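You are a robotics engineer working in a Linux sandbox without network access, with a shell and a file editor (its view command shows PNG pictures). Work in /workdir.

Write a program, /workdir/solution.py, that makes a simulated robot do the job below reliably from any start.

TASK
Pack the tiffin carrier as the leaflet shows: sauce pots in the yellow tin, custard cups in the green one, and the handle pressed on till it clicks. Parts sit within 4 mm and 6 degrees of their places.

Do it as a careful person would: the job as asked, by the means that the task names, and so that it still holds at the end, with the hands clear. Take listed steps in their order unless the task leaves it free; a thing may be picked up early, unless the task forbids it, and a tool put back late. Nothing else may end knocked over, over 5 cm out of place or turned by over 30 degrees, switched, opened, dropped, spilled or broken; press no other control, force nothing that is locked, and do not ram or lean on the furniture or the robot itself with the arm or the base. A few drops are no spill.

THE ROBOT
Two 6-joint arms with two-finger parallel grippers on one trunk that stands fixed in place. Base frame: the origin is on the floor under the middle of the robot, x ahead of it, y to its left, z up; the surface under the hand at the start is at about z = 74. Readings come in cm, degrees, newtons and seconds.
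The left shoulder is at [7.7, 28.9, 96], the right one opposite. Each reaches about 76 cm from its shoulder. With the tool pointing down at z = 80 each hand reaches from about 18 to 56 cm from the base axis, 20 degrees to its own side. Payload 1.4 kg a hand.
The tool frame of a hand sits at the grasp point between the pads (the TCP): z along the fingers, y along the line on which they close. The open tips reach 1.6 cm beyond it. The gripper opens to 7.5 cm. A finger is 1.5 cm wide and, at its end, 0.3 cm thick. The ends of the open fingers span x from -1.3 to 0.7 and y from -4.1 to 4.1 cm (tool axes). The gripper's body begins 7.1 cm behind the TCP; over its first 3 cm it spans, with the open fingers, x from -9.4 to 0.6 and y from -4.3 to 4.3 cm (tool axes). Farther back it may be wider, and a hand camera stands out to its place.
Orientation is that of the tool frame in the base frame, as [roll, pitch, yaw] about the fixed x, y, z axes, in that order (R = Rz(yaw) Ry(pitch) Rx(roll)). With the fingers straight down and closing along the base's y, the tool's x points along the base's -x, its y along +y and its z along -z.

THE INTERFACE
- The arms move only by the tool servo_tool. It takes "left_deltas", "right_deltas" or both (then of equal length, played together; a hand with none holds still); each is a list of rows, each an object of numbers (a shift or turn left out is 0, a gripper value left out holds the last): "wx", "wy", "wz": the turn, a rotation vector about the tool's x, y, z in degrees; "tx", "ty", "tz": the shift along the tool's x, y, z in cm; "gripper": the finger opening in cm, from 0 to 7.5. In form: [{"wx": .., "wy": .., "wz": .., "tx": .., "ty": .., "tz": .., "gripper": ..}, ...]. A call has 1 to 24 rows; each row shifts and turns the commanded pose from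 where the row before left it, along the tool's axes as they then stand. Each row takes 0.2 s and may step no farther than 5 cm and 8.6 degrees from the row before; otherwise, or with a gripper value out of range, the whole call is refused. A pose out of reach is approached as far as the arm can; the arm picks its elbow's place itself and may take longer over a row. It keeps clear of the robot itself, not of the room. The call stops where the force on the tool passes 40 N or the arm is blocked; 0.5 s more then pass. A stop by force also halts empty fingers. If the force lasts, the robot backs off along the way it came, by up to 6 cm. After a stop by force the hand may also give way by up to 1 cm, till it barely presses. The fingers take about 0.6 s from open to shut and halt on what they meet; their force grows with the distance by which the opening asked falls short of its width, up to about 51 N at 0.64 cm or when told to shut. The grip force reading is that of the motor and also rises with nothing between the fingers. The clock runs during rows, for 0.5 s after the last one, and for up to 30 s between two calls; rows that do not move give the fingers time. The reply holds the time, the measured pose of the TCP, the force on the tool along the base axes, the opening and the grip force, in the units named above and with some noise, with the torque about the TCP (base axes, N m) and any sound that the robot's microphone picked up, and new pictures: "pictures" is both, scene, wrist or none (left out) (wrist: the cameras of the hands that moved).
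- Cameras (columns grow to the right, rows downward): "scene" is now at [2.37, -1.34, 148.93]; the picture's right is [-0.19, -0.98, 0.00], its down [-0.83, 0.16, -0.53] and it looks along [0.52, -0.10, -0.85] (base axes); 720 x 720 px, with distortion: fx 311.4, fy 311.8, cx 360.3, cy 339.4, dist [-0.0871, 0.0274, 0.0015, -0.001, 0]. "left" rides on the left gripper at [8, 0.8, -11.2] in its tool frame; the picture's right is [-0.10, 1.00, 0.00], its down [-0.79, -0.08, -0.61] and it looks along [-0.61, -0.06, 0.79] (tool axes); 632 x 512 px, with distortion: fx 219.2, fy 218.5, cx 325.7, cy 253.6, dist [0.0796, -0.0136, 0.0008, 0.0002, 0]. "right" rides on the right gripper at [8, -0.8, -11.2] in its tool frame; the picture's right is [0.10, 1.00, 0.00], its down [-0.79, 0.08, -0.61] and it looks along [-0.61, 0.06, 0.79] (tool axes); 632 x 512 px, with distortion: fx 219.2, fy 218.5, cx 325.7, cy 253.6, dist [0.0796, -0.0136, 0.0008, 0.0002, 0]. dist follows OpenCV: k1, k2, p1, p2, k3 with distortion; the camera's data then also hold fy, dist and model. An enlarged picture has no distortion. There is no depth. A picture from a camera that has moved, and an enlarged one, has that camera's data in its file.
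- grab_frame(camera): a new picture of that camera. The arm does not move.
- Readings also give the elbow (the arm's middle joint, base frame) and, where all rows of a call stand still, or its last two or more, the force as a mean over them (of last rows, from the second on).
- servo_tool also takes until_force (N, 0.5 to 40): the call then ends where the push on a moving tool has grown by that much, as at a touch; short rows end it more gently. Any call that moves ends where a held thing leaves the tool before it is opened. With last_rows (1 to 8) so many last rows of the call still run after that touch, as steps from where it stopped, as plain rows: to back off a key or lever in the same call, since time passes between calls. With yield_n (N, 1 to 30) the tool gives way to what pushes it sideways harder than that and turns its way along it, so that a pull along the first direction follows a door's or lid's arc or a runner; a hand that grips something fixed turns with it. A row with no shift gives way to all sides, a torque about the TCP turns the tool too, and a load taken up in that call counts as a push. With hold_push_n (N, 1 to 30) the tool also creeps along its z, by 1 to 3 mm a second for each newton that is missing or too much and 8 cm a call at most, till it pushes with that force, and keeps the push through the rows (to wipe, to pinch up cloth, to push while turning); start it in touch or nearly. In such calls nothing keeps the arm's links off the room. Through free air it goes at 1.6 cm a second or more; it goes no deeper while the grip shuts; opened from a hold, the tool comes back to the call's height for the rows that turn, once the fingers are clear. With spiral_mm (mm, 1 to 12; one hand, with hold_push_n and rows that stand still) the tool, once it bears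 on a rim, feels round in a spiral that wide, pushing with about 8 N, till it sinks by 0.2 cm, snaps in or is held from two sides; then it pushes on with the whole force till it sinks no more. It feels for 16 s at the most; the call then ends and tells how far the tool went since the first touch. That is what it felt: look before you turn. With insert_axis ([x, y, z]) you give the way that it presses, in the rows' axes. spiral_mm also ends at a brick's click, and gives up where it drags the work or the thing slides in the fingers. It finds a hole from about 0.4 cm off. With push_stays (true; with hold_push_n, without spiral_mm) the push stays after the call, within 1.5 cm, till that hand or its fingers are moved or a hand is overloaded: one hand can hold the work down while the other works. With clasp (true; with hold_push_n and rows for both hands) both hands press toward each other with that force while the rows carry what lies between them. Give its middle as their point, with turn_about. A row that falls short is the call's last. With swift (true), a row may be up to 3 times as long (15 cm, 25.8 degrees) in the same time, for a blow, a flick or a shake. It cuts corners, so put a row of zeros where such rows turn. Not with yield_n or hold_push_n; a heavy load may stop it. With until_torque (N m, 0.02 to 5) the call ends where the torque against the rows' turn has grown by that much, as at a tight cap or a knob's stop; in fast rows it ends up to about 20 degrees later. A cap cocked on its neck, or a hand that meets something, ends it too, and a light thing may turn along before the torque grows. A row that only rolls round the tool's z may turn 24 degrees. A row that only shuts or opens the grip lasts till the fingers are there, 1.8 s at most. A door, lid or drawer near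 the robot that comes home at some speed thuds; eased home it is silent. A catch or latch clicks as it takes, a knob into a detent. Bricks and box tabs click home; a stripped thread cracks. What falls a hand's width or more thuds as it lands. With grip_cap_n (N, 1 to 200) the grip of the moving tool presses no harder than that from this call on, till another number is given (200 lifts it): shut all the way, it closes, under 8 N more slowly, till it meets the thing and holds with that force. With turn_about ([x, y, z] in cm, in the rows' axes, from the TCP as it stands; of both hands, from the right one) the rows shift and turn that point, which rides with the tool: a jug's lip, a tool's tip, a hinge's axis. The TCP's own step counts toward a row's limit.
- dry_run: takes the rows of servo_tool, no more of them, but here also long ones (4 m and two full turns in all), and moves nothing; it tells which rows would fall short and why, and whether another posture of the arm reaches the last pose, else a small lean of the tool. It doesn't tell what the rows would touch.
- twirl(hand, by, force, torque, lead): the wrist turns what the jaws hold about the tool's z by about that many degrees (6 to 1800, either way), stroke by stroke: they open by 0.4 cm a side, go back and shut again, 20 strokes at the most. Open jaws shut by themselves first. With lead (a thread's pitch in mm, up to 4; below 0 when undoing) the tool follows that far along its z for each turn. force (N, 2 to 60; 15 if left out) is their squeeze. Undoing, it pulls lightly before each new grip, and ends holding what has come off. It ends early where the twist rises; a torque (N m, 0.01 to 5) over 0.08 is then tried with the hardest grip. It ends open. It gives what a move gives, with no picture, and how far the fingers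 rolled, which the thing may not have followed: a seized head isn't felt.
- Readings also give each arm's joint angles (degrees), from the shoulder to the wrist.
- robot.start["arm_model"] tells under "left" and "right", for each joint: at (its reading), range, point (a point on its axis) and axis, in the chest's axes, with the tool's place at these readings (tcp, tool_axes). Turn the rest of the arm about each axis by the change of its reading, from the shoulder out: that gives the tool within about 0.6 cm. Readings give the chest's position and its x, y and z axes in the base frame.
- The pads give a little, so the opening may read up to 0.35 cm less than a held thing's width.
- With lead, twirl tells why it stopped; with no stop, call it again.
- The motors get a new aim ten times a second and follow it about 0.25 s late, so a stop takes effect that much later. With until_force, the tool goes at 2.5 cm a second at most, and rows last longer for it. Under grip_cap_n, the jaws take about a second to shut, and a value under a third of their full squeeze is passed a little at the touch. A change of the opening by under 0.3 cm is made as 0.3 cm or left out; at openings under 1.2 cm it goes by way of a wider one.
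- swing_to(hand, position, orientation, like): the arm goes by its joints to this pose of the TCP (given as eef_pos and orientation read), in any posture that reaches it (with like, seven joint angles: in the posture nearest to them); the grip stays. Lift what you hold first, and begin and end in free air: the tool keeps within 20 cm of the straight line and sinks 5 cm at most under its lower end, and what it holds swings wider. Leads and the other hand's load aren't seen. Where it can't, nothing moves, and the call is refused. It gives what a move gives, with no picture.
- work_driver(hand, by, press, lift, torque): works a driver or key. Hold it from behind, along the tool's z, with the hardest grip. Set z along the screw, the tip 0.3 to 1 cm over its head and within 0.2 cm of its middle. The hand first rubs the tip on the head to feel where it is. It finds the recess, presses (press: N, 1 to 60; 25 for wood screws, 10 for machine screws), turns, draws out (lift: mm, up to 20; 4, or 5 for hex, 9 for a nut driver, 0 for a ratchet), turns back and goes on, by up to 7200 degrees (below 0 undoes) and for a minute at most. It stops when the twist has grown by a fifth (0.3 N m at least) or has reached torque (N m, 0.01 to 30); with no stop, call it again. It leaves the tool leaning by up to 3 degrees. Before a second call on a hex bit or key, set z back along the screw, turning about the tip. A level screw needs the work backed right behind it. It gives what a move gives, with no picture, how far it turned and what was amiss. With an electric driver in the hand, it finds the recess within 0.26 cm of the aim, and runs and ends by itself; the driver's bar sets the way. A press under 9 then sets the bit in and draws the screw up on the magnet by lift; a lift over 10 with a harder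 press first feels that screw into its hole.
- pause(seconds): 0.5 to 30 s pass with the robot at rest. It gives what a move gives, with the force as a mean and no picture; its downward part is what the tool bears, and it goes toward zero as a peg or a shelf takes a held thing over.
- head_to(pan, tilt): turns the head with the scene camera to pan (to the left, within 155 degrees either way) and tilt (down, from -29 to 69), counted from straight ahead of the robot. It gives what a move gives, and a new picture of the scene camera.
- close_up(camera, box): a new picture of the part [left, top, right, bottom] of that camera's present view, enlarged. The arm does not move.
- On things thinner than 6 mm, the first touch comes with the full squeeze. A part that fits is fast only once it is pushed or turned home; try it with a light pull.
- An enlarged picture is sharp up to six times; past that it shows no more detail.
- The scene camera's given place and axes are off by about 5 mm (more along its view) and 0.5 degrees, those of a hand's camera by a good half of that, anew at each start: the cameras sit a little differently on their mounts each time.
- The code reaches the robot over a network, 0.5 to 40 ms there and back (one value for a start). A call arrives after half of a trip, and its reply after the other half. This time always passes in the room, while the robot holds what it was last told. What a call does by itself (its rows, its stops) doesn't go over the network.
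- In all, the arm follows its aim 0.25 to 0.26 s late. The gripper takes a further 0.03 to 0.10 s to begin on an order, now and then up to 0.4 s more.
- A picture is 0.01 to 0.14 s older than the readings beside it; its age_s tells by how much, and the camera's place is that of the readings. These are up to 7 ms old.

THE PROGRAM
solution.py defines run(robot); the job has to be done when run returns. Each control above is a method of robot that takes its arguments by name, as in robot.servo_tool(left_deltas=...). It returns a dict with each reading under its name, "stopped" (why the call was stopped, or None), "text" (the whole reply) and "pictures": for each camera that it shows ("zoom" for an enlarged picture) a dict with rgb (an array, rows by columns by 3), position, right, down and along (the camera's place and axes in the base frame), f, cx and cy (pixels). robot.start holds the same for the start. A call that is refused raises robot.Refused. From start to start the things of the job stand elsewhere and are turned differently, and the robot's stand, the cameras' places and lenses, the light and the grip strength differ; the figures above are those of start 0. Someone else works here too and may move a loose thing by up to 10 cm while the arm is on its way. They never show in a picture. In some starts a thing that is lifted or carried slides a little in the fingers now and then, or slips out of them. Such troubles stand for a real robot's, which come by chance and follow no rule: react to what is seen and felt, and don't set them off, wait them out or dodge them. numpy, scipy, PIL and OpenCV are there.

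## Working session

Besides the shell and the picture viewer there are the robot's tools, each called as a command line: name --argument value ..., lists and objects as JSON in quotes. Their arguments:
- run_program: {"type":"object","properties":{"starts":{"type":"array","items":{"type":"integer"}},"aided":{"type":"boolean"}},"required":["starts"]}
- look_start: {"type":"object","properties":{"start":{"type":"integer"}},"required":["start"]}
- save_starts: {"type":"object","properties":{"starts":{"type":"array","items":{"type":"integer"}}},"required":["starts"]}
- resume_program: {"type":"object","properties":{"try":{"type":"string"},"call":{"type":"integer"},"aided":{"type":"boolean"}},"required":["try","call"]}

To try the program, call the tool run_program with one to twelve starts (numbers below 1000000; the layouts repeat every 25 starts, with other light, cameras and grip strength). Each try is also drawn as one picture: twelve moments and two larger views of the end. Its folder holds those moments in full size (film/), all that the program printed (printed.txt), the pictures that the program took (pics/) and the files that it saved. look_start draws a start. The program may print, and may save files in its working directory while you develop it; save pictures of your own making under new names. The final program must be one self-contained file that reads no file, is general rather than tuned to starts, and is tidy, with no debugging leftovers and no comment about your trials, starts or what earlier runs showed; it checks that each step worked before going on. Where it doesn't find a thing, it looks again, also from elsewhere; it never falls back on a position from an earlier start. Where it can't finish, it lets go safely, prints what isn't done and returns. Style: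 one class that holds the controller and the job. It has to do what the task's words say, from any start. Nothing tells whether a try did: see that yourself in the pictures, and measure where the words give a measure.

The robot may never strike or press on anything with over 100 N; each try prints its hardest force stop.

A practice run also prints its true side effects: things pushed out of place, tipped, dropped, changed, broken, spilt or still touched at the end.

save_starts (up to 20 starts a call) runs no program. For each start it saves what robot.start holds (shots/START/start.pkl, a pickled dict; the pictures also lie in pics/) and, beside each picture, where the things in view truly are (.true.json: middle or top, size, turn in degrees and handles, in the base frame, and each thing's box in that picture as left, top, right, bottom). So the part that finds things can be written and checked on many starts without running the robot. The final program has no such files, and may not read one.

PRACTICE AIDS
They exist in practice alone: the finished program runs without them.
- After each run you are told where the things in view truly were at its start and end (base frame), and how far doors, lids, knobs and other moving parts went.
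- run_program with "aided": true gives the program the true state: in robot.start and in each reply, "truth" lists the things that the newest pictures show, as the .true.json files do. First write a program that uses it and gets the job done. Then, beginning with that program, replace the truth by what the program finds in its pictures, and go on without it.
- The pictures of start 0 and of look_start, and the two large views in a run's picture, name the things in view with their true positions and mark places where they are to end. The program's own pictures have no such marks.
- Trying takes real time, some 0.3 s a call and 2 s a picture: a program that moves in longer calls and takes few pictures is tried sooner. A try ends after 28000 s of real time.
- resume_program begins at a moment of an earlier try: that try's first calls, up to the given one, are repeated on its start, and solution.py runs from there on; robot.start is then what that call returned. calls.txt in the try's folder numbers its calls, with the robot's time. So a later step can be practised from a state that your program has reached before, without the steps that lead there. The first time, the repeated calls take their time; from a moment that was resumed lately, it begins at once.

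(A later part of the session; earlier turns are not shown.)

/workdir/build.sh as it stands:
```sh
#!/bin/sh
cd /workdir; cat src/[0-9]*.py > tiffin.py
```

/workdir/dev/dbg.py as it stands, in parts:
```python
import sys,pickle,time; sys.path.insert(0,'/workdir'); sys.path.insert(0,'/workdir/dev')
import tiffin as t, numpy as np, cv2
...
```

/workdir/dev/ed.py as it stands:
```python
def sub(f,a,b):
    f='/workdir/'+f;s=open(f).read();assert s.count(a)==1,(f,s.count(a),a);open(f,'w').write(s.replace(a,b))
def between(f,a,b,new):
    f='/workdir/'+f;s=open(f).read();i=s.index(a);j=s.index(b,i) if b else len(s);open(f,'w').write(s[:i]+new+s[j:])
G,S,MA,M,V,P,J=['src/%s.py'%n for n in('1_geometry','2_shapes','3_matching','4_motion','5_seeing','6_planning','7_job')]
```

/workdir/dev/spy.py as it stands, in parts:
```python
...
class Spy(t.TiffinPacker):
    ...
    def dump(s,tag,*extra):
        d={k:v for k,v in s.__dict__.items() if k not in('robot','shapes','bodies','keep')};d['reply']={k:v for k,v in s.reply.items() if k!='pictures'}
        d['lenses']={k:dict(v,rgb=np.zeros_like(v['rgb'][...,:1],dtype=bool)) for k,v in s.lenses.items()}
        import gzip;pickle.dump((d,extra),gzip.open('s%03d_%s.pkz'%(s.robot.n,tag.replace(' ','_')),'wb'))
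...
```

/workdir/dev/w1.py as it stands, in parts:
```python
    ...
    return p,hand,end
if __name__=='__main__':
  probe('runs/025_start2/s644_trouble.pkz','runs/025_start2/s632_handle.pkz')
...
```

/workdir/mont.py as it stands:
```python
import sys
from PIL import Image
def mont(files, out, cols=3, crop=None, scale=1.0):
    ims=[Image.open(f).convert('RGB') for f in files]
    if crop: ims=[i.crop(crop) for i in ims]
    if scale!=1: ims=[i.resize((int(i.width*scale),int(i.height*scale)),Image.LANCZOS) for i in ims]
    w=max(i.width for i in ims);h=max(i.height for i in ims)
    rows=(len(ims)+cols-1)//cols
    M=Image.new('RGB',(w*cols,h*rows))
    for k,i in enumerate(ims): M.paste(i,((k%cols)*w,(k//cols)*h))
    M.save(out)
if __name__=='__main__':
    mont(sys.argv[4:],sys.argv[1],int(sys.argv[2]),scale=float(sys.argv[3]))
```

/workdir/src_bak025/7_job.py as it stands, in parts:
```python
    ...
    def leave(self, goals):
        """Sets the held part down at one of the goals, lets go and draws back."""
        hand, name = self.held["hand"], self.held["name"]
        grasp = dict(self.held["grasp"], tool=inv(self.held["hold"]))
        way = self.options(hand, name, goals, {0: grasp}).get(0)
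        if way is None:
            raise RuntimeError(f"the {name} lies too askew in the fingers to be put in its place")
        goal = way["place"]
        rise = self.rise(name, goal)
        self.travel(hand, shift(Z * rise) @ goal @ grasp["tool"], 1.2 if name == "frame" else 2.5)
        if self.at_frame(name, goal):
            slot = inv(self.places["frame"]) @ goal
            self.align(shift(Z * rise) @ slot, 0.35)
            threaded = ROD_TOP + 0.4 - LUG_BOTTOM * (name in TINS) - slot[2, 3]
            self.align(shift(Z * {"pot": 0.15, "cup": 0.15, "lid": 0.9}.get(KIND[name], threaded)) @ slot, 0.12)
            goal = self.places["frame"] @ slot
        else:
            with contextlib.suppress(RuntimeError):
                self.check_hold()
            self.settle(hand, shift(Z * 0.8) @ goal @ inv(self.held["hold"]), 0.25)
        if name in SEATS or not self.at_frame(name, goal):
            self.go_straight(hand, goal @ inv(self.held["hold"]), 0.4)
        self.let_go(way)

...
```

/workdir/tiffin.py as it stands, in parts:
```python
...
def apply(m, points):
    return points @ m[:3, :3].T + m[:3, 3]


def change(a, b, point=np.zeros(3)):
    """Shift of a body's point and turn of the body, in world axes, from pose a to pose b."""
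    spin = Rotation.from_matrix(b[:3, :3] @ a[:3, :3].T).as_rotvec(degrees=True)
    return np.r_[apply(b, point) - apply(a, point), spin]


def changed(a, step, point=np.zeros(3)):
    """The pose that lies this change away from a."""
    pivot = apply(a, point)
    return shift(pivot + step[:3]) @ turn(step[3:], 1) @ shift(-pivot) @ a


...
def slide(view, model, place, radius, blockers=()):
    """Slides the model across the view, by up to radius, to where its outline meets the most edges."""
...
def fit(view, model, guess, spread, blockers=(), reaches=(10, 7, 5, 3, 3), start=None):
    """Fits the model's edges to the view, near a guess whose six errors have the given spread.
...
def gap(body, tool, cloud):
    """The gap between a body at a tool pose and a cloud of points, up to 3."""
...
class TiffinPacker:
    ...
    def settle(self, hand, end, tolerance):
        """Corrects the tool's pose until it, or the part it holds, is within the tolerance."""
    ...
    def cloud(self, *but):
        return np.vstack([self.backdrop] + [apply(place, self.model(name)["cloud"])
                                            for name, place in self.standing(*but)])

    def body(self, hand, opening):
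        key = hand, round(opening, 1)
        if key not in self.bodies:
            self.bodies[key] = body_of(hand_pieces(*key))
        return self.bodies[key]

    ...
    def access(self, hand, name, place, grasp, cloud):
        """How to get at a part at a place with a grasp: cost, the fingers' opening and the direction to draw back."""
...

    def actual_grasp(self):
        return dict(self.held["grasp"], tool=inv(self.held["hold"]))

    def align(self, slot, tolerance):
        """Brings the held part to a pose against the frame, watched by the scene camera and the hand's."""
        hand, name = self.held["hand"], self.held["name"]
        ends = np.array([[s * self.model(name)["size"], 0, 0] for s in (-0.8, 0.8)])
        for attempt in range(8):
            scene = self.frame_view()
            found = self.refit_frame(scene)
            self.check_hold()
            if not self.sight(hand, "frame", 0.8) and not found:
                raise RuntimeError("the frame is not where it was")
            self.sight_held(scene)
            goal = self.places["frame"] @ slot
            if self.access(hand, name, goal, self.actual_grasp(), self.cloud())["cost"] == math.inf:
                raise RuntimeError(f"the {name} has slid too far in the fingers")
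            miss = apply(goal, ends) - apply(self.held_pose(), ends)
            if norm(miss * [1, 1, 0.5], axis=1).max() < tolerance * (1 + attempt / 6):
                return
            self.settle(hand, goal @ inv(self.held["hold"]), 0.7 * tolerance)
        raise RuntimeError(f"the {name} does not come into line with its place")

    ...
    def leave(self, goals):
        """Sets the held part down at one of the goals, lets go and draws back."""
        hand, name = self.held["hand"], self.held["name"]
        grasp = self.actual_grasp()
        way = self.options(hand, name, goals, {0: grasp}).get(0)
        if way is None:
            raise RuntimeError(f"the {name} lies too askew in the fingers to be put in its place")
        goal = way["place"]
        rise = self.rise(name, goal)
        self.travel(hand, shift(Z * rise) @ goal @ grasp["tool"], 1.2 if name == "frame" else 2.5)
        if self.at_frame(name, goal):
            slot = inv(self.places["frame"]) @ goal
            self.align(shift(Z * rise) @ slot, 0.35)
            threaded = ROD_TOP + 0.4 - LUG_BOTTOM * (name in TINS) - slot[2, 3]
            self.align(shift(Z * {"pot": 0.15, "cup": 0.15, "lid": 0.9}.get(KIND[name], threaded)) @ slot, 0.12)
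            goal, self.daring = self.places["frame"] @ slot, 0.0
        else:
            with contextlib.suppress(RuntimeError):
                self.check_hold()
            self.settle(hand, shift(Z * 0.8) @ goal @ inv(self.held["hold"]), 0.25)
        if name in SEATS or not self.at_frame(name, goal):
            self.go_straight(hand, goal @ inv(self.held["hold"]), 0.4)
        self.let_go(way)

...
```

```bash
cd /workdir; cat > /tmp/e.py <<'E'
import sys;sys.path.insert(0,'/workdir/dev')
from ed import *
sub(J,'''            if self.access(hand, name, goal, self.actual_grasp(), self.cloud())["cost"] == math.inf:
''','''            tool = goal @ inv(self.held["hold"])
            if gap(self.body(hand, self.arms[hand]["opening"]), tool, self.cloud()) < -0.2:
''')
sub(J,'self.settle(hand, goal @ inv(self.held["hold"]), 0.7 * tolerance)','self.settle(hand, tool, 0.7 * tolerance)')
sub(J,'''    def actual_grasp(self):
        return dict(self.held["grasp"], tool=inv(self.held["hold"]))

''','')
sub(J,'''        grasp = self.actual_grasp()
''','''        grasp = dict(self.held["grasp"], tool=inv(self.held["hold"]))
''')
E
python3 /tmp/e.py && ./build.sh; cat > ctx <<'E'
#!/bin/sh
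# ctx RUNDIR FROM TO : log lines between two call numbers
awk -v a=$2 -v b=$3 '($1+0>=a && $1+0<=b) || (/TEXT/ && p) {print; p=1; next} {p=0}' runs/$1/log.txt | grep -v "err [rl]" | sed 's/  */ /g; s/\[ /[/g; s/ fr \[.*//' | cut -c1-140
E
chmod +x ctx; ./ctx 026_start4 478 508; echo; ./ctx 026_start4 668 678; echo;  ./ctx 026_start4 812 819
```

```text
478 654s fit#184 hand first cup q0.67 d [0.01 -0.02 -0.03 0.61 0.24 -0. ] 
478 654s fit#185 hand first cup q0.66 d [0.01 -0.02 -0.03 0.6 0.25 -0.01] 
479 654s fit#186 hand frame q0.81 d [0.15 0.15 -0.14 0.16 0.24 0.24] 
479 654s fit#187 scene first cup q0.00 d [0. 0. 0. 0. 0. 0.] [-0.2 -0.5 -0. ]
482 657s settle 3 from [0.4 0.24 -0.81 0.66 0.2 0.44] to [-0.07 0.05 0.09 -0.53 0.77 -0.12]
483 657s fit#188 scene frame q0.47 d [-0. -0. -0. -0.01 0.05 -0.02] [-0.4 -0.2 -0. ] 0
484 657s fit#189 hand first cup q0.69 d [0.02 -0.04 -0.03 0.64 0.22 0.01] 
485 657s fit#190 hand frame q0.82 d [0.03 0.04 -0.01 0.1 -0. 0.16] 
485 657s fit#191 scene first cup q0.00 d [0. 0. 0. 0. 0. 0.] [-0.2 -0.5 -0.1]
486 657s fit#192 scene frame q0.48 d [-0. -0. -0. -0.02 0.05 -0.01] [-0.4 -0.2 -0. ] 0
487 657s fit#193 hand first cup q0.69 d [0.02 -0.04 -0.03 0.63 0.19 0.01] 
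488 657s fit#194 hand frame q0.82 d [-0.01 0. 0. 0.04 0.03 -0.03] 
488 657s fit#195 scene first cup q0.52 d [0.21 -0.71 0.28 -0.34 0.03 -0. ] [-0.1 -1.2 0.2]
490 661s settle 2 from [-0.04 0.07 -5.25 -0.47 0.77 -0.03] to [-0.04 0.01 0.06 -0.19 0.22 0.01]
491 661s fit#196 scene frame q0.41 d [-0. -0. -0. -0.01 0.04 -0.01] [-0.4 -0.2 -0. ] 0
492 661s fit#197 hand first cup q0.48 d [0.14 -0.18 -0.01 2.16 1.32 0.01] 
492 661s fit#198 hand first cup q0.43 d [0.34 -0.53 -0.08 1.66 1.79 0.01] 
493 661s fit#199 hand frame q0.51 d [-0.07 -0. -0.01 0.05 -0.05 -0.06] 
493 661s TROUBLE the frame is not where it was
494 664s straight rest [-0.12 -0.17 0.61 -0.43 -0.05 -0.24] open 4.06 grip 11.3
495 664s fit#200 hand first cup q0.70 d [0.02 -0.03 -0.03 0.65 0.23 0. ] 
497 670s travel left [35.9 -19.5 79.8] rest [-0. 0.4 -0.6 -0.1 -0.1 0.2] q [58. 49. 84. 1. 86. -1.]
499 672s settle 1 from [-0. 0.36 -2.76 -0.05 -0.09 0.19] to [-0.05 -0.16 0.14 -0.15 -0.3 -0.27]
500 673s straight rest [0.1 0.18 -0.35 0.38 0.17 -0.01] open 4.06 grip 11.2
502 676s straight rest [-0.21 -0.29 0.11 -0.42 -0.08 -0.34] open 5.56 grip 0.0
504 686s travel left [21.2 45.1 107.4] rest [0.1 0.1 -0.2 -0.3 1. -0.3] q [-45. -15. 94. 82. 90. 0.]
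506 686s SURVEY missing [] table 73.93 handle [-0.2 -0.5 -0.4] 0; frame [-0.4 -0.2 -0. ] 0
507 686s fit#201 scene frame q0.20 d [0.04 0. 0. 0. 0. -0.76] [-0.4 -0.1 -0. ] -0
507 686s fit#202 scene green tin q0.89 d [0.13 -0.34 0. -0. 0.02 -0.54] [-0.2 -0.5 0.1] -0
507 686s NOT PACKED green tin [0.36 -0.04 9.75] lean 0.0 true [([-0.09, 0.05, 12.3], 0)]
507 686s PLAN green tin right grasp [-0. -0.5 3.2] lean 25 direct [45.3 -10.2 83.7] yaw -63 cost 0.2 0.2s

668 908s fit#267 scene frame q0.53 d [0. -0. -0. -0.01 -0. -0.01] [-0.4 -0.2 -0. ] 0
670 908s fit#268 hand frame q0.63 d [-0.01 -0.03 -0.1 0.03 -0.07 0.02] 
670 908s fit#269 scene second cup q0.88 d [-0. 0.04 0.11 0.07 0.17 -0. ] [-0.1 -0.5 -0.1]
674 913s settle 4 from [-0. -0.07 -5.3 0.26 -0.06 0.32] to [0.01 -0.02 0.09 -0.41 -0.31 0.25]
675 913s fit#270 scene frame q0.41 d [0. 0. 0. 0. -0.01 0.08] [-0.4 -0.2 -0. ] 0
676 913s fit#271 hand second cup q0.61 d [-0. 0. 0.01 -0.27 0.17 0. ] 
677 913s fit#272 hand frame q0.53 d [0.21 -0.46 -0.27 -1.16 -0.56 0.13] 
677 913s TROUBLE the frame is not where it was
678 916s straight rest [0.35 0.17 0.49 0.4 -1.01 0.1 ] open 4.03 grip 13.1

815 1099s settle 4 from [0.04 0.06 -3.69 -0.03 0.27 -0.07] to [0.07 0. 0.04 0.1 0.25 -0.01]
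816 1099s fit#334 scene frame q0.36 d [0. 0. 0. 0.01 -0.05 -0.02] [-0.4 -0.2 -0. ] 0
817 1099s fit#335 hand lid q0.72 d [-0. -0.01 0. -0.04 0.02 0. ] 
818 1099s fit#336 hand frame q0.37 d [0.09 -0.03 0.01 -0.87 -0.06 -0.56] 
818 1099s TROUBLE the frame is not where it was
819 1102s straight rest [-0.07 -0.11 0.02 -0.15 0.41 -0.08] open 2.08 grip 36.5
```

```bash
cd /workdir; d=runs/026_start4; python3 mont.py /tmp/m.png 3 0.8 $d/f196.jpg $d/f199.jpg $d/f201.jpg $d/f270.jpg $d/f334.jpg $d/f336.jpg; grep "scene frame" $d/log.txt | awk '{print $6}' | tr '\n' ' '
```

```text
q0.87 q0.77 q0.85 q0.85 q0.84 q0.85 q0.78 q0.81 q0.85 q0.82 q0.81 q0.82 q0.48 q0.46 q0.60 q0.60 q0.53 q0.64 q0.64 q0.64 q0.63 q0.57 q0.59 q0.69 q0.64 q0.66 q0.66 q0.59 q0.59 q0.24 q0.44 q0.22 q0.47 q0.47 q0.22 q0.44 q0.21 q0.45 q0.22 q0.43 q0.21 q0.45 q0.22 q0.47 q0.47 q0.48 q0.41 q0.20 q0.22 q0.21 q0.23 q0.22 q0.23 q0.46 q0.20 q0.45 q0.45 q0.45 q0.37 q0.53 q0.53 q0.53 q0.54 q0.53 q0.41 q0.53 q0.53 q0.53 q0.52 q0.52 q0.53 q0.53 q0.54 q0.41 q0.50 q0.58 q0.49 q0.51 q0.52 q0.36 
```

View /tmp/m.png

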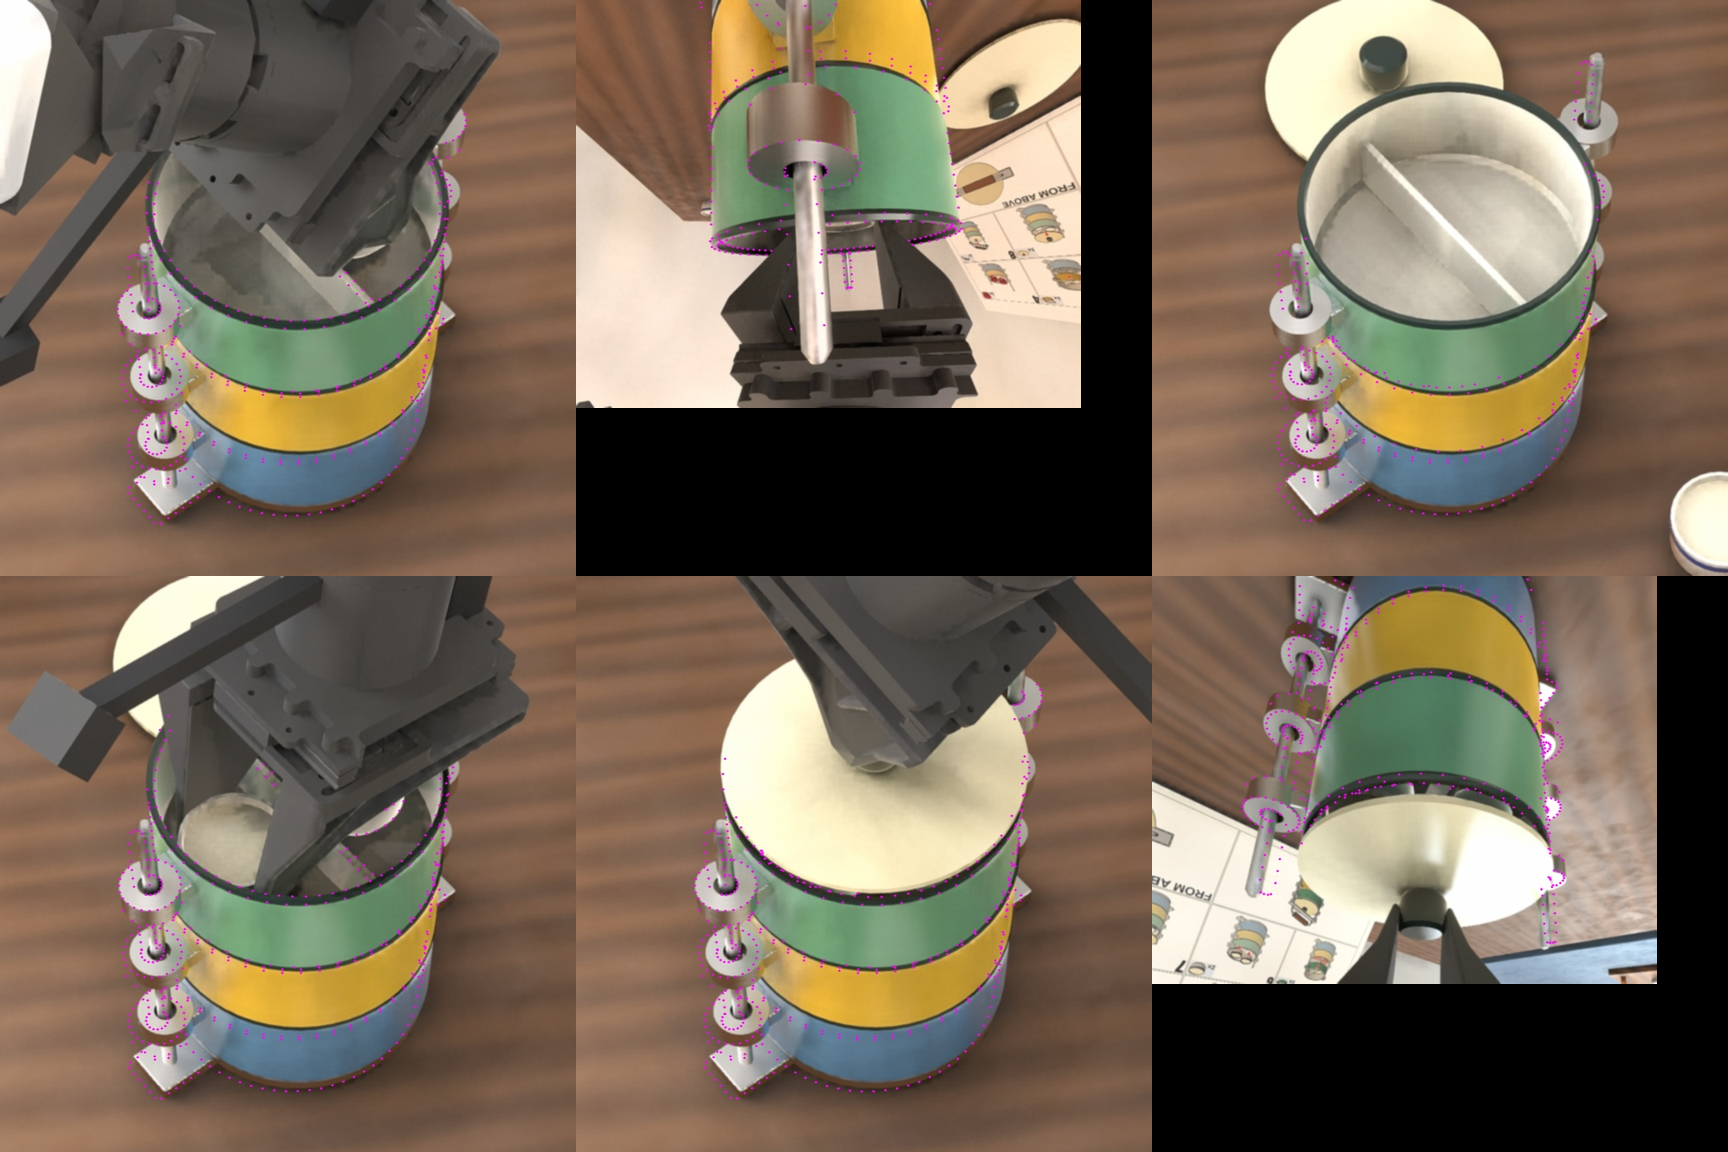

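```bash
cd /workdir; cat > dev/q1.py <<'E'
from dbg import *
from tiffin import *
import glob,gzip
def load(f):
    v,name,model,guess,spread,radius,bl,o=pickle.load(gzip.open(f));v['image']=cv2.imdecode(v['image'],1).astype(np.float32)
    return dict(f=f,view=v,name=name,model=model,guess=guess,spread=spread,radius=radius,bl=bl,o=o)
def reaches_of(c):
    middle=apply(c['guess'],c['model']['centre']);scale=c['view']['f']/norm(middle-c['view']['camera'][:3,3])
    wide=int(np.clip(0.5*c['radius']*scale,7,22));return [r for r in (22,15,10,7) if r<=wide]+[5,3,3],scale
def brute(c,n=40):
    rng=np.random.default_rng(0);R,_=reaches_of(c);best=c['o'];sp=np.minimum(c['spread'],[c['radius']]*3+[99]*3)
    for k in range(n):
        st=changed(best[0] if k%2 else c['guess'],rng.normal(0,sp*(.2 if k%2 else .5)),c['model']['centre'])
        if k%4<2: st=slide(c['view'],c['model'],st,c['radius']*.7,c['bl'])
        best=max(best,fit(c['view'],c['model'],c['guess'],c['spread'],c['bl'],R,st),key=lambda x:x[1])
    return best
if __name__=='__main__':
    out=[]
    for f in sorted(glob.glob(sys.argv[1]+'/m*.pkz')):
        c=load(f)
        if not 0<c['o'][1]<.66: continue
        t0=time.time();b=brute(c,16);out.append((f,b))
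        if b[1]>c['o'][1]+.07: print(f[5:],c['name'],'scene' if c['view']['camera'][2,3]>140 else 'hand','%.2f -> %.2f'%(c['o'][1],b[1]),change(c['o'][0],b[0],c['model']['centre']).round(2),'%.1fs'%(time.time()-t0),flush=True)
    print(len(out));pickle.dump(out,open('/tmp/brute%s.pkl'%sys.argv[2],'wb'))
E
ls runs/026*/m*.pkz | wc -l; (OMP_NUM_THREADS=1 python3 dev/q1.py 'runs/026_start[469]' a > /tmp/a.txt &  OMP_NUM_THREADS=1 python3 dev/q1.py 'runs/026_start1?' b > /tmp/b.txt; wait); cat /tmp/a.txt /tmp/b.txt
```

```text
400
026_start4/m072.pkz first pot hand 0.54 -> 0.68 [-0.14  0.19  0.16 -4.15  1.82 -0.13] 0.3s
026_start4/m074.pkz first pot scene 0.59 -> 0.75 [-0.01  0.02 -0.1   0.41 -0.92  0.  ] 0.1s
026_start4/m167.pkz first cup scene 0.33 -> 0.43 [-0.02 -0.    0.02 -0.44  0.33 -0.01] 0.1s
026_start4/m198.pkz first cup hand 0.43 -> 0.69 [ 1.03  1.3  -0.14  9.3   0.79 -0.08] 0.3s
026_start4/m237.pkz first cup scene 0.36 -> 0.50 [-0.02  0.07 -0.03  0.78 -0.64  0.02] 0.1s
026_start4/m284.pkz first cup scene 0.13 -> 0.24 [ 0.23  0.85 -0.    0.41  0.28  0.01] 0.2s
026_start6/m108.pkz first pot hand 0.60 -> 0.69 [ 0.05 -0.1  -0.12 -5.11 -1.96  0.04] 0.3s
026_start6/m130.pkz second pot hand 0.49 -> 0.72 [-0.08  0.11 -0.17 -2.38 -2.52  0.  ] 0.3s
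026_start6/m263.pkz frame hand 0.18 -> 0.32 [-0.64  0.59  0.62  0.48 -1.73 -0.77] 0.5s
026_start6/m267.pkz frame hand 0.26 -> 0.64 [-0.39 -0.14  0.35  0.51 -1.28 -1.38] 0.5s
026_start6/m271.pkz frame hand 0.36 -> 0.65 [-0.19 -0.06  0.13  0.1  -0.41 -1.05] 0.5s
026_start6/m275.pkz frame hand 0.27 -> 0.60 [-0.35 -0.11  0.38  0.2  -1.   -1.18] 0.5s
026_start6/m279.pkz frame hand 0.23 -> 0.61 [-0.38  0.15  1.01  0.05 -1.58 -0.65] 0.5s
026_start6/m283.pkz frame hand 0.35 -> 0.60 [-0.06  0.02  0.02 -0.27 -0.96 -0.23] 0.5s
026_start6/m297.pkz handle hand 0.48 -> 0.55 [ 0.04 -0.05  0.32  0.66 -1.3  -0.08] 0.3s
026_start9/m066.pkz first pot hand 0.61 -> 0.91 [ 0.08 -0.03 -0.15  0.99  2.42 -0.01] 0.3s
026_start9/m094.pkz first pot scene 0.30 -> 0.49 [-1.82 -0.64 -0.01  1.27 -1.79  0.02] 0.2s
110
026_start10/m057.pkz frame hand 0.49 -> 0.58 [-0.02 -0.   -0.09  0.01 -0.24 -0.19] 0.3s
026_start10/m161.pkz first pot scene 0.13 -> 0.28 [-0.49 -0.2  -0.   -0.08 -0.23  0.  ] 0.2s
026_start10/m165.pkz first pot scene 0.15 -> 0.28 [-0.53 -0.17 -0.    0.43  1.09  0.01] 0.2s
026_start10/m189.pkz first pot scene 0.14 -> 0.27 [-0.3   0.61 -0.    0.6   0.54  0.02] 0.2s
026_start11/m202.pkz frame hand 0.45 -> 0.58 [ 0.1  -0.12  0.12 -0.3  -0.34 -0.28] 0.5s
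026_start12/m017.pkz frame hand 0.59 -> 0.87 [-0.04 -0.22 -0.2   0.61 -0.86  0.26] 0.2s
026_start12/m101.pkz second pot hand 0.46 -> 0.84 [-0.1  -0.8  -0.68  6.04 -0.85  0.03] 0.2s
026_start12/m107.pkz second pot hand 0.57 -> 0.68 [-0.35  0.02 -1.44 -1.84  2.04  0.15] 0.3s
026_start12/m111.pkz first pot scene 0.19 -> 0.27 [0.65 0.1  0.   0.68 0.05 0.02] 0.2s
026_start12/m113.pkz second pot hand 0.56 -> 0.89 [ 0.03  0.09 -0.14 -2.69  1.09  0.03] 0.3s
026_start12/m228.pkz frame hand 0.53 -> 0.70 [ 0.02 -0.03 -0.05 -0.09 -0.18 -0.44] 0.4s
52
```

```bash
cd /workdir; cat > dev/q2.py <<'E'
from q1 import *
def search(c,guess,n,stop,near_s,far_s,short):
    v,m,bl,sp0,radius=c['view'],c['model'],c['bl'],c['spread'],c['radius'];R,_=reaches_of(c)
    rng=np.random.default_rng(0);best=fit(v,m,guess,sp0,bl,R);sp=np.array(sp0,float)
    for k in range(n):
        if best[1]>stop: break
        near=k%2
        st=changed(best[0] if near else guess,rng.normal(0,sp*(near_s if near else far_s*(k>0))),m['centre'])
        if k%4<2: st=slide(v,m,st,radius*(.4 if near else 1),bl)
        best=max(best,fit(v,m,guess,sp0,bl,R[-4:] if near and short else R,st),key=lambda x:x[1])
    return best
if __name__=='__main__':
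    fs=sorted(glob.glob('runs/026*/m*.pkz'));C=[]
    for f in fs[::3]:
        c=load(f)
        if c['o'][1]==0: continue
        b=brute(c,16)
        if b[1]>.6: c['true']=b;C.append(c)
    print(len(C))
    V=[(3,.8,0,.3,0),(16,.75,.2,.5,0),(16,.75,.2,.5,1),(16,.75,.1,.4,1),(24,.75,.15,.5,1)]
    for var in V[int(sys.argv[1])::2]:
        rng=np.random.default_rng(1);ok=[];t0=time.time()
        for c in C:
            g=changed(c['true'][0],rng.normal(0,np.array(c['spread'])*.45),c['model']['centre']);b=search(c,g,*var)
            ok.append((b[1]>c['true'][1]-.1,b[1]>.55,norm(change(b[0],c['true'][0],c['model']['centre'])[:3])<.2))
        print(var,np.mean(ok,0).round(2),'%.2fs'%((time.time()-t0)/len(C)),flush=True)
E
(OMP_NUM_THREADS=1 python3 dev/q2.py 0 > /tmp/a.txt &  OMP_NUM_THREADS=1 python3 dev/q2.py 1 > /tmp/b.txt; wait); cat /tmp/a.txt /tmp/b.txt
```

```text
82
(3, 0.8, 0, 0.3, 0) [0.88 0.89 0.85] 0.08s
(16, 0.75, 0.2, 0.5, 1) [0.95 0.99 0.99] 0.25s
(24, 0.75, 0.15, 0.5, 1) [0.98 1.   0.99] 0.38s
82
(16, 0.75, 0.2, 0.5, 0) [0.99 1.   0.99] 0.28s
(16, 0.75, 0.1, 0.4, 1) [0.96 0.99 0.95] 0.26s
```

```bash
cd /workdir; ls dev | tr '\n' ' '; head -12 runs/026_start4/calls.txt | cut -c1-150; ls runs/026_start4/pics | head -12 | tr '\n' ' '; ./ctx 026_start6 632 716 | grep -v "scene frame\|hand handle q0.[678]" | head -60
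```

```text
__pycache__ base.py bundle.py c1.py c2.py c3.py c4.py dbg.py ed.py h1.py h2.py id1.py id2.py k1.py k2.py k3.py k4.py kin0.py m1.py m2.py q1.py q2.py resume.py spy.py t1.py t2.py t3.py t4.py t5.py v1.py v2.py v3.py vis.py w1.py w2.py 1 1.1 s head_to
2 4.5 s servo_tool
3 8.0 s servo_tool
4 8.0 s close_up
5 8.0 s close_up
6 10.0 s close_up
7 10.0 s close_up
8 10.1 s close_up
9 10.1 s close_up
10 10.1 s close_up
11 10.2 s close_up
12 12.1 s close_up
000_left.json 000_left.png 000_right.json 000_right.png 000_scene.json 000_scene.png 001_scene.json 001_scene.png 005_zoom.json 005_zoom.png 006_zoom.json 006_zoom.png 633 836s settle 3 from [0.14 0.89 0.68 0.86 1.79 0.7 ] to [-0.03 0.12 -0.09 0.45 0.79 0.66]
636 836s fit#267 hand frame q0.26 d [-0.02 0.46 0.87 0.35 -1.37 0.76] 
636 836s fit#268 scene handle q0.73 d [0.17 -0.04 -0.28 -1.41 0.01 -0.12] [-0.3 -0.8 0.8] -0
639 836s fit#271 hand frame q0.36 d [-0.2 0.26 0.95 0.16 -2.22 0.5 ] 
639 836s fit#272 scene handle q0.67 d [0.13 -0.04 -0.1 -0.9 -0.05 -0.38] [-0.3 -0.8 0.9] -1
645 843s settle 6 from [-0.12 0.08 -0.75 1.2 0.84 0.38] to [-0.11 -0.12 -0.19 0.71 0.22 0.11]
648 843s fit#275 hand frame q0.27 d [-0.1 0.33 0.69 0.08 -1.52 0.69] 
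648 843s fit#276 scene handle q0.68 d [0.09 -0.05 0. -0.72 -0.68 -0.11] [-0.3 -0.8 0.9] -0
654 849s settle 6 from [-0.15 -0.12 -0.23 0.87 0.42 0.03] to [-0.04 0.07 0.05 0.54 0.19 0.44]
657 849s fit#279 hand frame q0.23 d [-0.03 -0. 0.09 0.11 -1.11 0.03] 
657 849s fit#280 scene handle q0.61 d [0.15 -0.02 -0.15 -0.79 0.1 -0.08] [-0.4 -0.9 0.8] -0
660 852s settle 3 from [-0.08 0.04 0.07 0.69 0.2 0.33] to [-0.04 -0.01 0.04 0.51 0.13 0.33]
663 852s fit#283 hand frame q0.35 d [-0.29 0.19 1.06 0.2 -1.87 0.02] 
663 852s fit#284 scene handle q0.67 d [0.13 -0.1 -0.11 -0.14 -0.2 0.06] [-0.3 -0.9 0.9] -0
664 854s straight rest [-0.13 -0.3 -0.78 -1.08 0.98 -0.71] open 1.87 grip 60.0
 TEXT heard: thud
666 858s straight rest [0.05 0.1 0.15 0.17 -0.38 0.1 ] open 3.17 grip 0.1
668 864s travel right [21.5 -45.7 107.2] rest [0.2 -0.3 0.4 -0.6 -1.5 -0.6] q [-44. -14. 95. 83. 91. -0.]
670 864s SURVEY missing [] table 73.95 frame [0.5 -1. 2.6] -0
671 864s fit#286 scene handle q0.17 d [-0.81 1.17 -0.01 0.44 -0.61 -0.07] [-11.8 -4.2 18.3] 16
671 864s fit#287 scene handle q0.22 d [-1.82 0.39 -1.49 2.08 -2.64 1.15] [-12.8 -5. 16.8] 17
671 864s TROUBLE the handle is not in the carrier
673 864s SURVEY missing [] table 73.95 frame [0.5 -1. -0. ] -0; handle [0.4 -1. 0. ] 0
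674 864s fit#289 scene lid q0.82 d [-0. 0.07 0.01 -0.03 -0. 0.01] [0.3 -0.9 -0. ]
674 864s PACKED lid [0.16 0.01 14.12] lean 0.0 true [([0.03, 0.09, 15.7], 0)]
674 864s PLAN handle right grasp [-0.7 1. 4.8] lean 45 relay [36. -34. 74.7] yaw 45 cost 8.0 1.9s
676 875s travel right [59.5 -11. 79.7] rest [-1. 0.2 -1.7 -0.2 1.9 0.3] q [11. 73. 34. 59. 43. -82.]
678 876s settle 1 from [-0.54 0.85 -2.77 -1.37 0.57 0.9 ] to [0.49 -0.19 0.3 -0.38 -1.43 -0.04]
680 878s straight rest [-0.22 -0.1 -0.29 -0.04 1.15 -0.22] open 3.17 grip 0.2
682 879s settle 1 from [-0.28 -0.11 -0.68 -0.17 1.3 -0.12] to [-0.24 -0.04 -0.23 0.1 0.66 0.37]
684 882s straight rest [0.07 0.07 -0.35 0.22 -0.53 0.03] open 1.85 grip 60.1
686 888s travel right [38.9 -37.7 78.9] rest [1.7 -0.9 0.5 -0.2 0.1 0.1] q [-25. 18. 140. -0. 48. -67.]
688 889s settle 1 from [1.66 -0.89 -1.68 -0.19 0.12 0.05] to [0.14 0.02 0.16 -0.01 -0.3 -0.08]
689 890s straight rest [-0.02 -0.13 -0.09 -0.11 -0.28 0.27] open 1.85 grip 60.0
691 893s straight rest [-0.38 0.12 -0.47 0.45 1.06 -0.05] open 3.24 grip 0.0
693 900s travel right [21.3 -46. 106.9] rest [0.2 -0.1 0.2 -0.1 -0.1 -0.4] q [-45. -14. 95. 82. 90. -1.]
695 900s SURVEY missing [] table 73.95 frame [0.5 -1. -0. ] -0; handle [-0.3 -1.1 0.3] -3
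696 900s fit#296 scene lid q0.83 d [-0. 0.07 0.01 -0.03 -0.01 0.01] [0.3 -0.9 -0. ]
696 900s PACKED lid [0.16 0.01 14.12] lean 0.0 true [([0.03, 0.09, 15.7], 0)]
696 900s PLAN handle right grasp [-0.2 1. 4.9] lean 8 direct [46.2 -14.9 90.3] yaw 110 cost 0.8 0.3s
697 905s travel right [39.8 -37.1 80.6] rest [0.5 0.1 -0.1 -0.2 -1. -0.4] q [-6. 38. 96. 54. 86. -52.]
698 905s fit#297 hand handle q0.48 d [-0.32 -0.19 -0.79 1.8 -0.23 2.61] 
698 905s TROUBLE the handle is not where it was
700 912s travel right [21.3 -46. 106.9] rest [-0.7 0.3 -1.4 2.9 2.9 0.6] q [-44. -15. 92. 81. 90. 1.]
702 912s SURVEY missing [] table 73.95 frame [0.5 -1. -0. ] -0; handle [0.1 -0.9 0. ] -1
703 912s fit#299 scene lid q0.84 d [-0. 0.07 0.01 -0.03 -0.01 0.01] [0.3 -0.9 -0. ]
703 912s PACKED lid [0.16 0.01 14.12] lean 0.0 true [([0.03, 0.09, 15.7], 0)]
703 912s PLAN handle right grasp [-0.2 1. 4.9] lean 7 direct [46.2 -14.9 90.3] yaw 110 cost 1.5 2.6s
705 921s travel right [40.3 -36.9 80.1] rest [1. 0.2 0.3 -0.7 -1.9 -0.2] q [-7. 38. 97. 51. 84. -54.]
706 921s fit#300 hand handle q0.58 d [-0.78 -0.4 -0.21 1.15 0.39 0.8 ] 
707 922s settle 1 from [0.28 -0.25 -1.99 -0.52 -1.2 0.62] to [-0.11 0.17 -0.05 0.19 0.16 0.14]
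709 924s straight rest [-0.05 -0.1 -0.07 -0.01 0.44 -0.31] open 3.24 grip 0.1
710 924s fit#302 hand handle q0.58 d [-0.09 0.03 0.03 0.31 -0.36 -0.1 ] 
711 925s settle 1 from [-0.12 -0.07 -0.46 0.12 0.38 -0.32] to [0.13 -0.07 0.03 0.02 -0.34 -0.64]
713 928s straight rest [-0.14 0.06 -0.36 -0.31 0.4 0.01] open 1.9 grip 59.9
714 928s TROUBLE the handle lies too askew in the fingers to be put in its place
716 930s travel right [39.4 -35.6 78.9] rest [0.2 -0. 0.1 0.1 -0.5 0.3] q [-6. 38. 100. 49. 83. -55.]
```

```bash
cd /workdir; ./ctx 026_start9 468 480 | grep -v fit#; ./ctx 026_start10 400 414| grep -v fit#;  ./ctx 026_start12 258 268; for d in runs/02[356]_*; do grep -v "fit#\|err [rl]" $d/log.txt | awk '/PLAN/{n=$4" "$5; r=($0 ~ /relay/)} /straight rest/{a=b;b=$0} /travel/&&/-4[456]\./&&!r&&n!=""{print n, a; n=""}' ; done | sed 's/right//;s/left//;s/[0-9]*  *[0-9]*s  *straight rest//' | tr -d '[]' | grep "handle\|lid\|tin" | awk '{k=($2=="tin")?1:0; print $1, $(2+k),$(3+k),$(4+k)}' | sort | awk '{a[$1]=a[$1]" "$4} END{for(k in a) print k,a[k]}'
```

```text
468 631s settle 1 from [0.52 -0.02 -2.27 -0.44 -0.2 -1.46] to [0.08 0.16 0.01 0.22 -0.18 0.58]
470 632s straight rest [-0.11 -0.08 0.02 0.18 0.21 0.19] open 4.11 grip 0.1
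472 633s settle 1 from [-0.09 -0.09 -0.38 0.18 0.19 0.18] to [0. 0.07 -0.05 0.54 -0.02 0. ]
474 637s straight rest [0.17 0.26 0.21 0.29 -0.28 0. ] open 2.1 grip 38.6
 TEXT right hand out of reach, approached as far as the arm can: row 19 (row 19: joint 4 at its end (1 is at the shoulder); short by 0.5 cm 
476 642s TROUBLE the right arm was stopped: row 19 (row 19: joint 4 at its end (1 is at the shoulder); short by 0.5 cm and 0.0 degrees)
478 646s travel right [35.9 -25.9 79.8] rest [0.3 0.1 -0.8 -1.2 0.2 -0.4] q [7. 15. 128. 23. 93. 20.]
480 648s settle 1 from [0.28 0.09 -3.02 -1.22 0.17 -0.35] to [-0.01 -0.11 -0.12 -0.15 0.13 0.03]
400 561s travel left [22.1 44.7 106.6] rest [0.4 0.2 -0.5 -0.8 0.9 0.1] q [-45. -16. 94. 82. 90. -1.]
402 561s SURVEY missing ['peg board'] table 73.24 handle [0.4 -0.5 -0.9] 0; frame [0.4 -0.5 -0.7] -0
403 561s PACKED first pot [-2.37 0.05 5.99] lean 1.8 true [([2.34, 0.01, 7.4], 0)]
403 561s PLAN second pot left grasp [-0.3 0. 3.1] lean 8 direct [34.8 1.6 79.2] yaw 139 cost 0.4 1.5s
406 575s travel left [27.7 -7.9 80.2] rest [0.5 0.1 0.2 -0.5 -0.3 -0.3] q [65. 43. 84. 48. 82. -69.]
 TEXT left hand out of reach, approached as far as the arm can: row 2 (row 2: the arm would meet the robot's body; short by 0.7 cm and 1.0 d
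408 576s TROUBLE the left arm was stopped: row 2 (row 2: the arm would meet the robot's body; short by 0.7 cm and 1.0 degrees)
411 588s travel left [22. 44.9 106.4] rest [-0.3 0.2 -0.4 -2.4 -0.2 0.1] q [-43. -15. 94. 82. 92. 2.]
413 588s SURVEY missing ['peg board'] table 73.24 handle [0.4 -0.5 -0.9] 0; frame [0.4 -0.5 -0.7] -0
414 588s NOT PACKED first pot [-2.33 0.03 5.99] lean 2.6 true [([2.34, 0.01, 7.4], 0)]
414 588s PLAN first pot right grasp [-0.3 0. 3.1] lean 6 direct [38.8 -1.9 79.2] yaw 139 cost 6.3 2.4s
263 324s settle 6 from [-0.17 -0.65 -1.26 1.86 -0.11 -0.37] to [-0.22 0.21 -0.39 0.63 -1.02 -0.62]
264 324s fit#104 scene frame q0.78 d [0.04 -0.05 -0. 0.03 0.02 -0.1 ] [0.3 0.1 -0.4] -0
265 324s fit#105 hand second pot q0.00 d [0. 0. 0. 0. 0. 0.] 
265 324s fit#106 hand second pot q0.00 d [0. 0. 0. 0. 0. 0.] 
265 324s TROUBLE the second pot does not lie in the fingers as it should
266 327s straight rest [1.3 0.13 4.45 -2.5 -2.61 1.12] open 4.06 grip 12.1
267 327s fit#107 hand second pot q0.57 d [0.08 -0.06 0.73 1.16 -3.12 -0.18] 
267 327s fit#108 hand second pot q0.74 d [-0.2 -0.57 -0.8 -0.98 -1.36 0.01] 
lid  -0.83 -0.66 0.02 -0.25 -0.5 -0.21 0.07 -0.97 -0.3 -0.68 -0.12 -0.01 -0.31 -0.2 -0.11 0.14 -0.19 -0.27 -0.16 -0.14 -0.28 -0.24 -0.57 -0.46 -0.7 -0.7 -0.09 -0.13 -0.62 -0.07 -0.32 -0.16 -0.05 -0.75
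yellow  -0.03 -0.03 -0.9 -0.05 -0.13 0.03 -0.11 -0.07 -0.45 -0.49 -0.07 -0.19 -0.09 -0.05 0.24 -0.24 -0.44 -0.43 -0.51 -0.23 -0.67 -0.18 -0.2 0.05
handle  -0.11 -0.07 -0.19 -0.79 -0.09 -0.21 0.05 -0.05 -0.13 -0.67 -0.12 -0.12 -0.16 -0.16 -0.78 -1.51 0.11 -0.2 -1.67 -0.05 -0.14 -0.09
green  -0.12 -0.32 -0.57 -0.27 -0.33 -0.1 -0.22 -0.25 -0.33 -0.16 -0.23 -0.63 -0.13 -0.3 -0. 0.25 -0.23 -0.1 -0.18 -0.18
blue  -0.15 -0.21 -0.53 -0.23 -0.21 -1.04 -0.14 -0.65 -0.25 -0.43 -0.2 -0.83 -0.22 -0.56 -0.08 -0.4 0.13 -1.03 -0.33 -0.67 -0.91 -1.02
```

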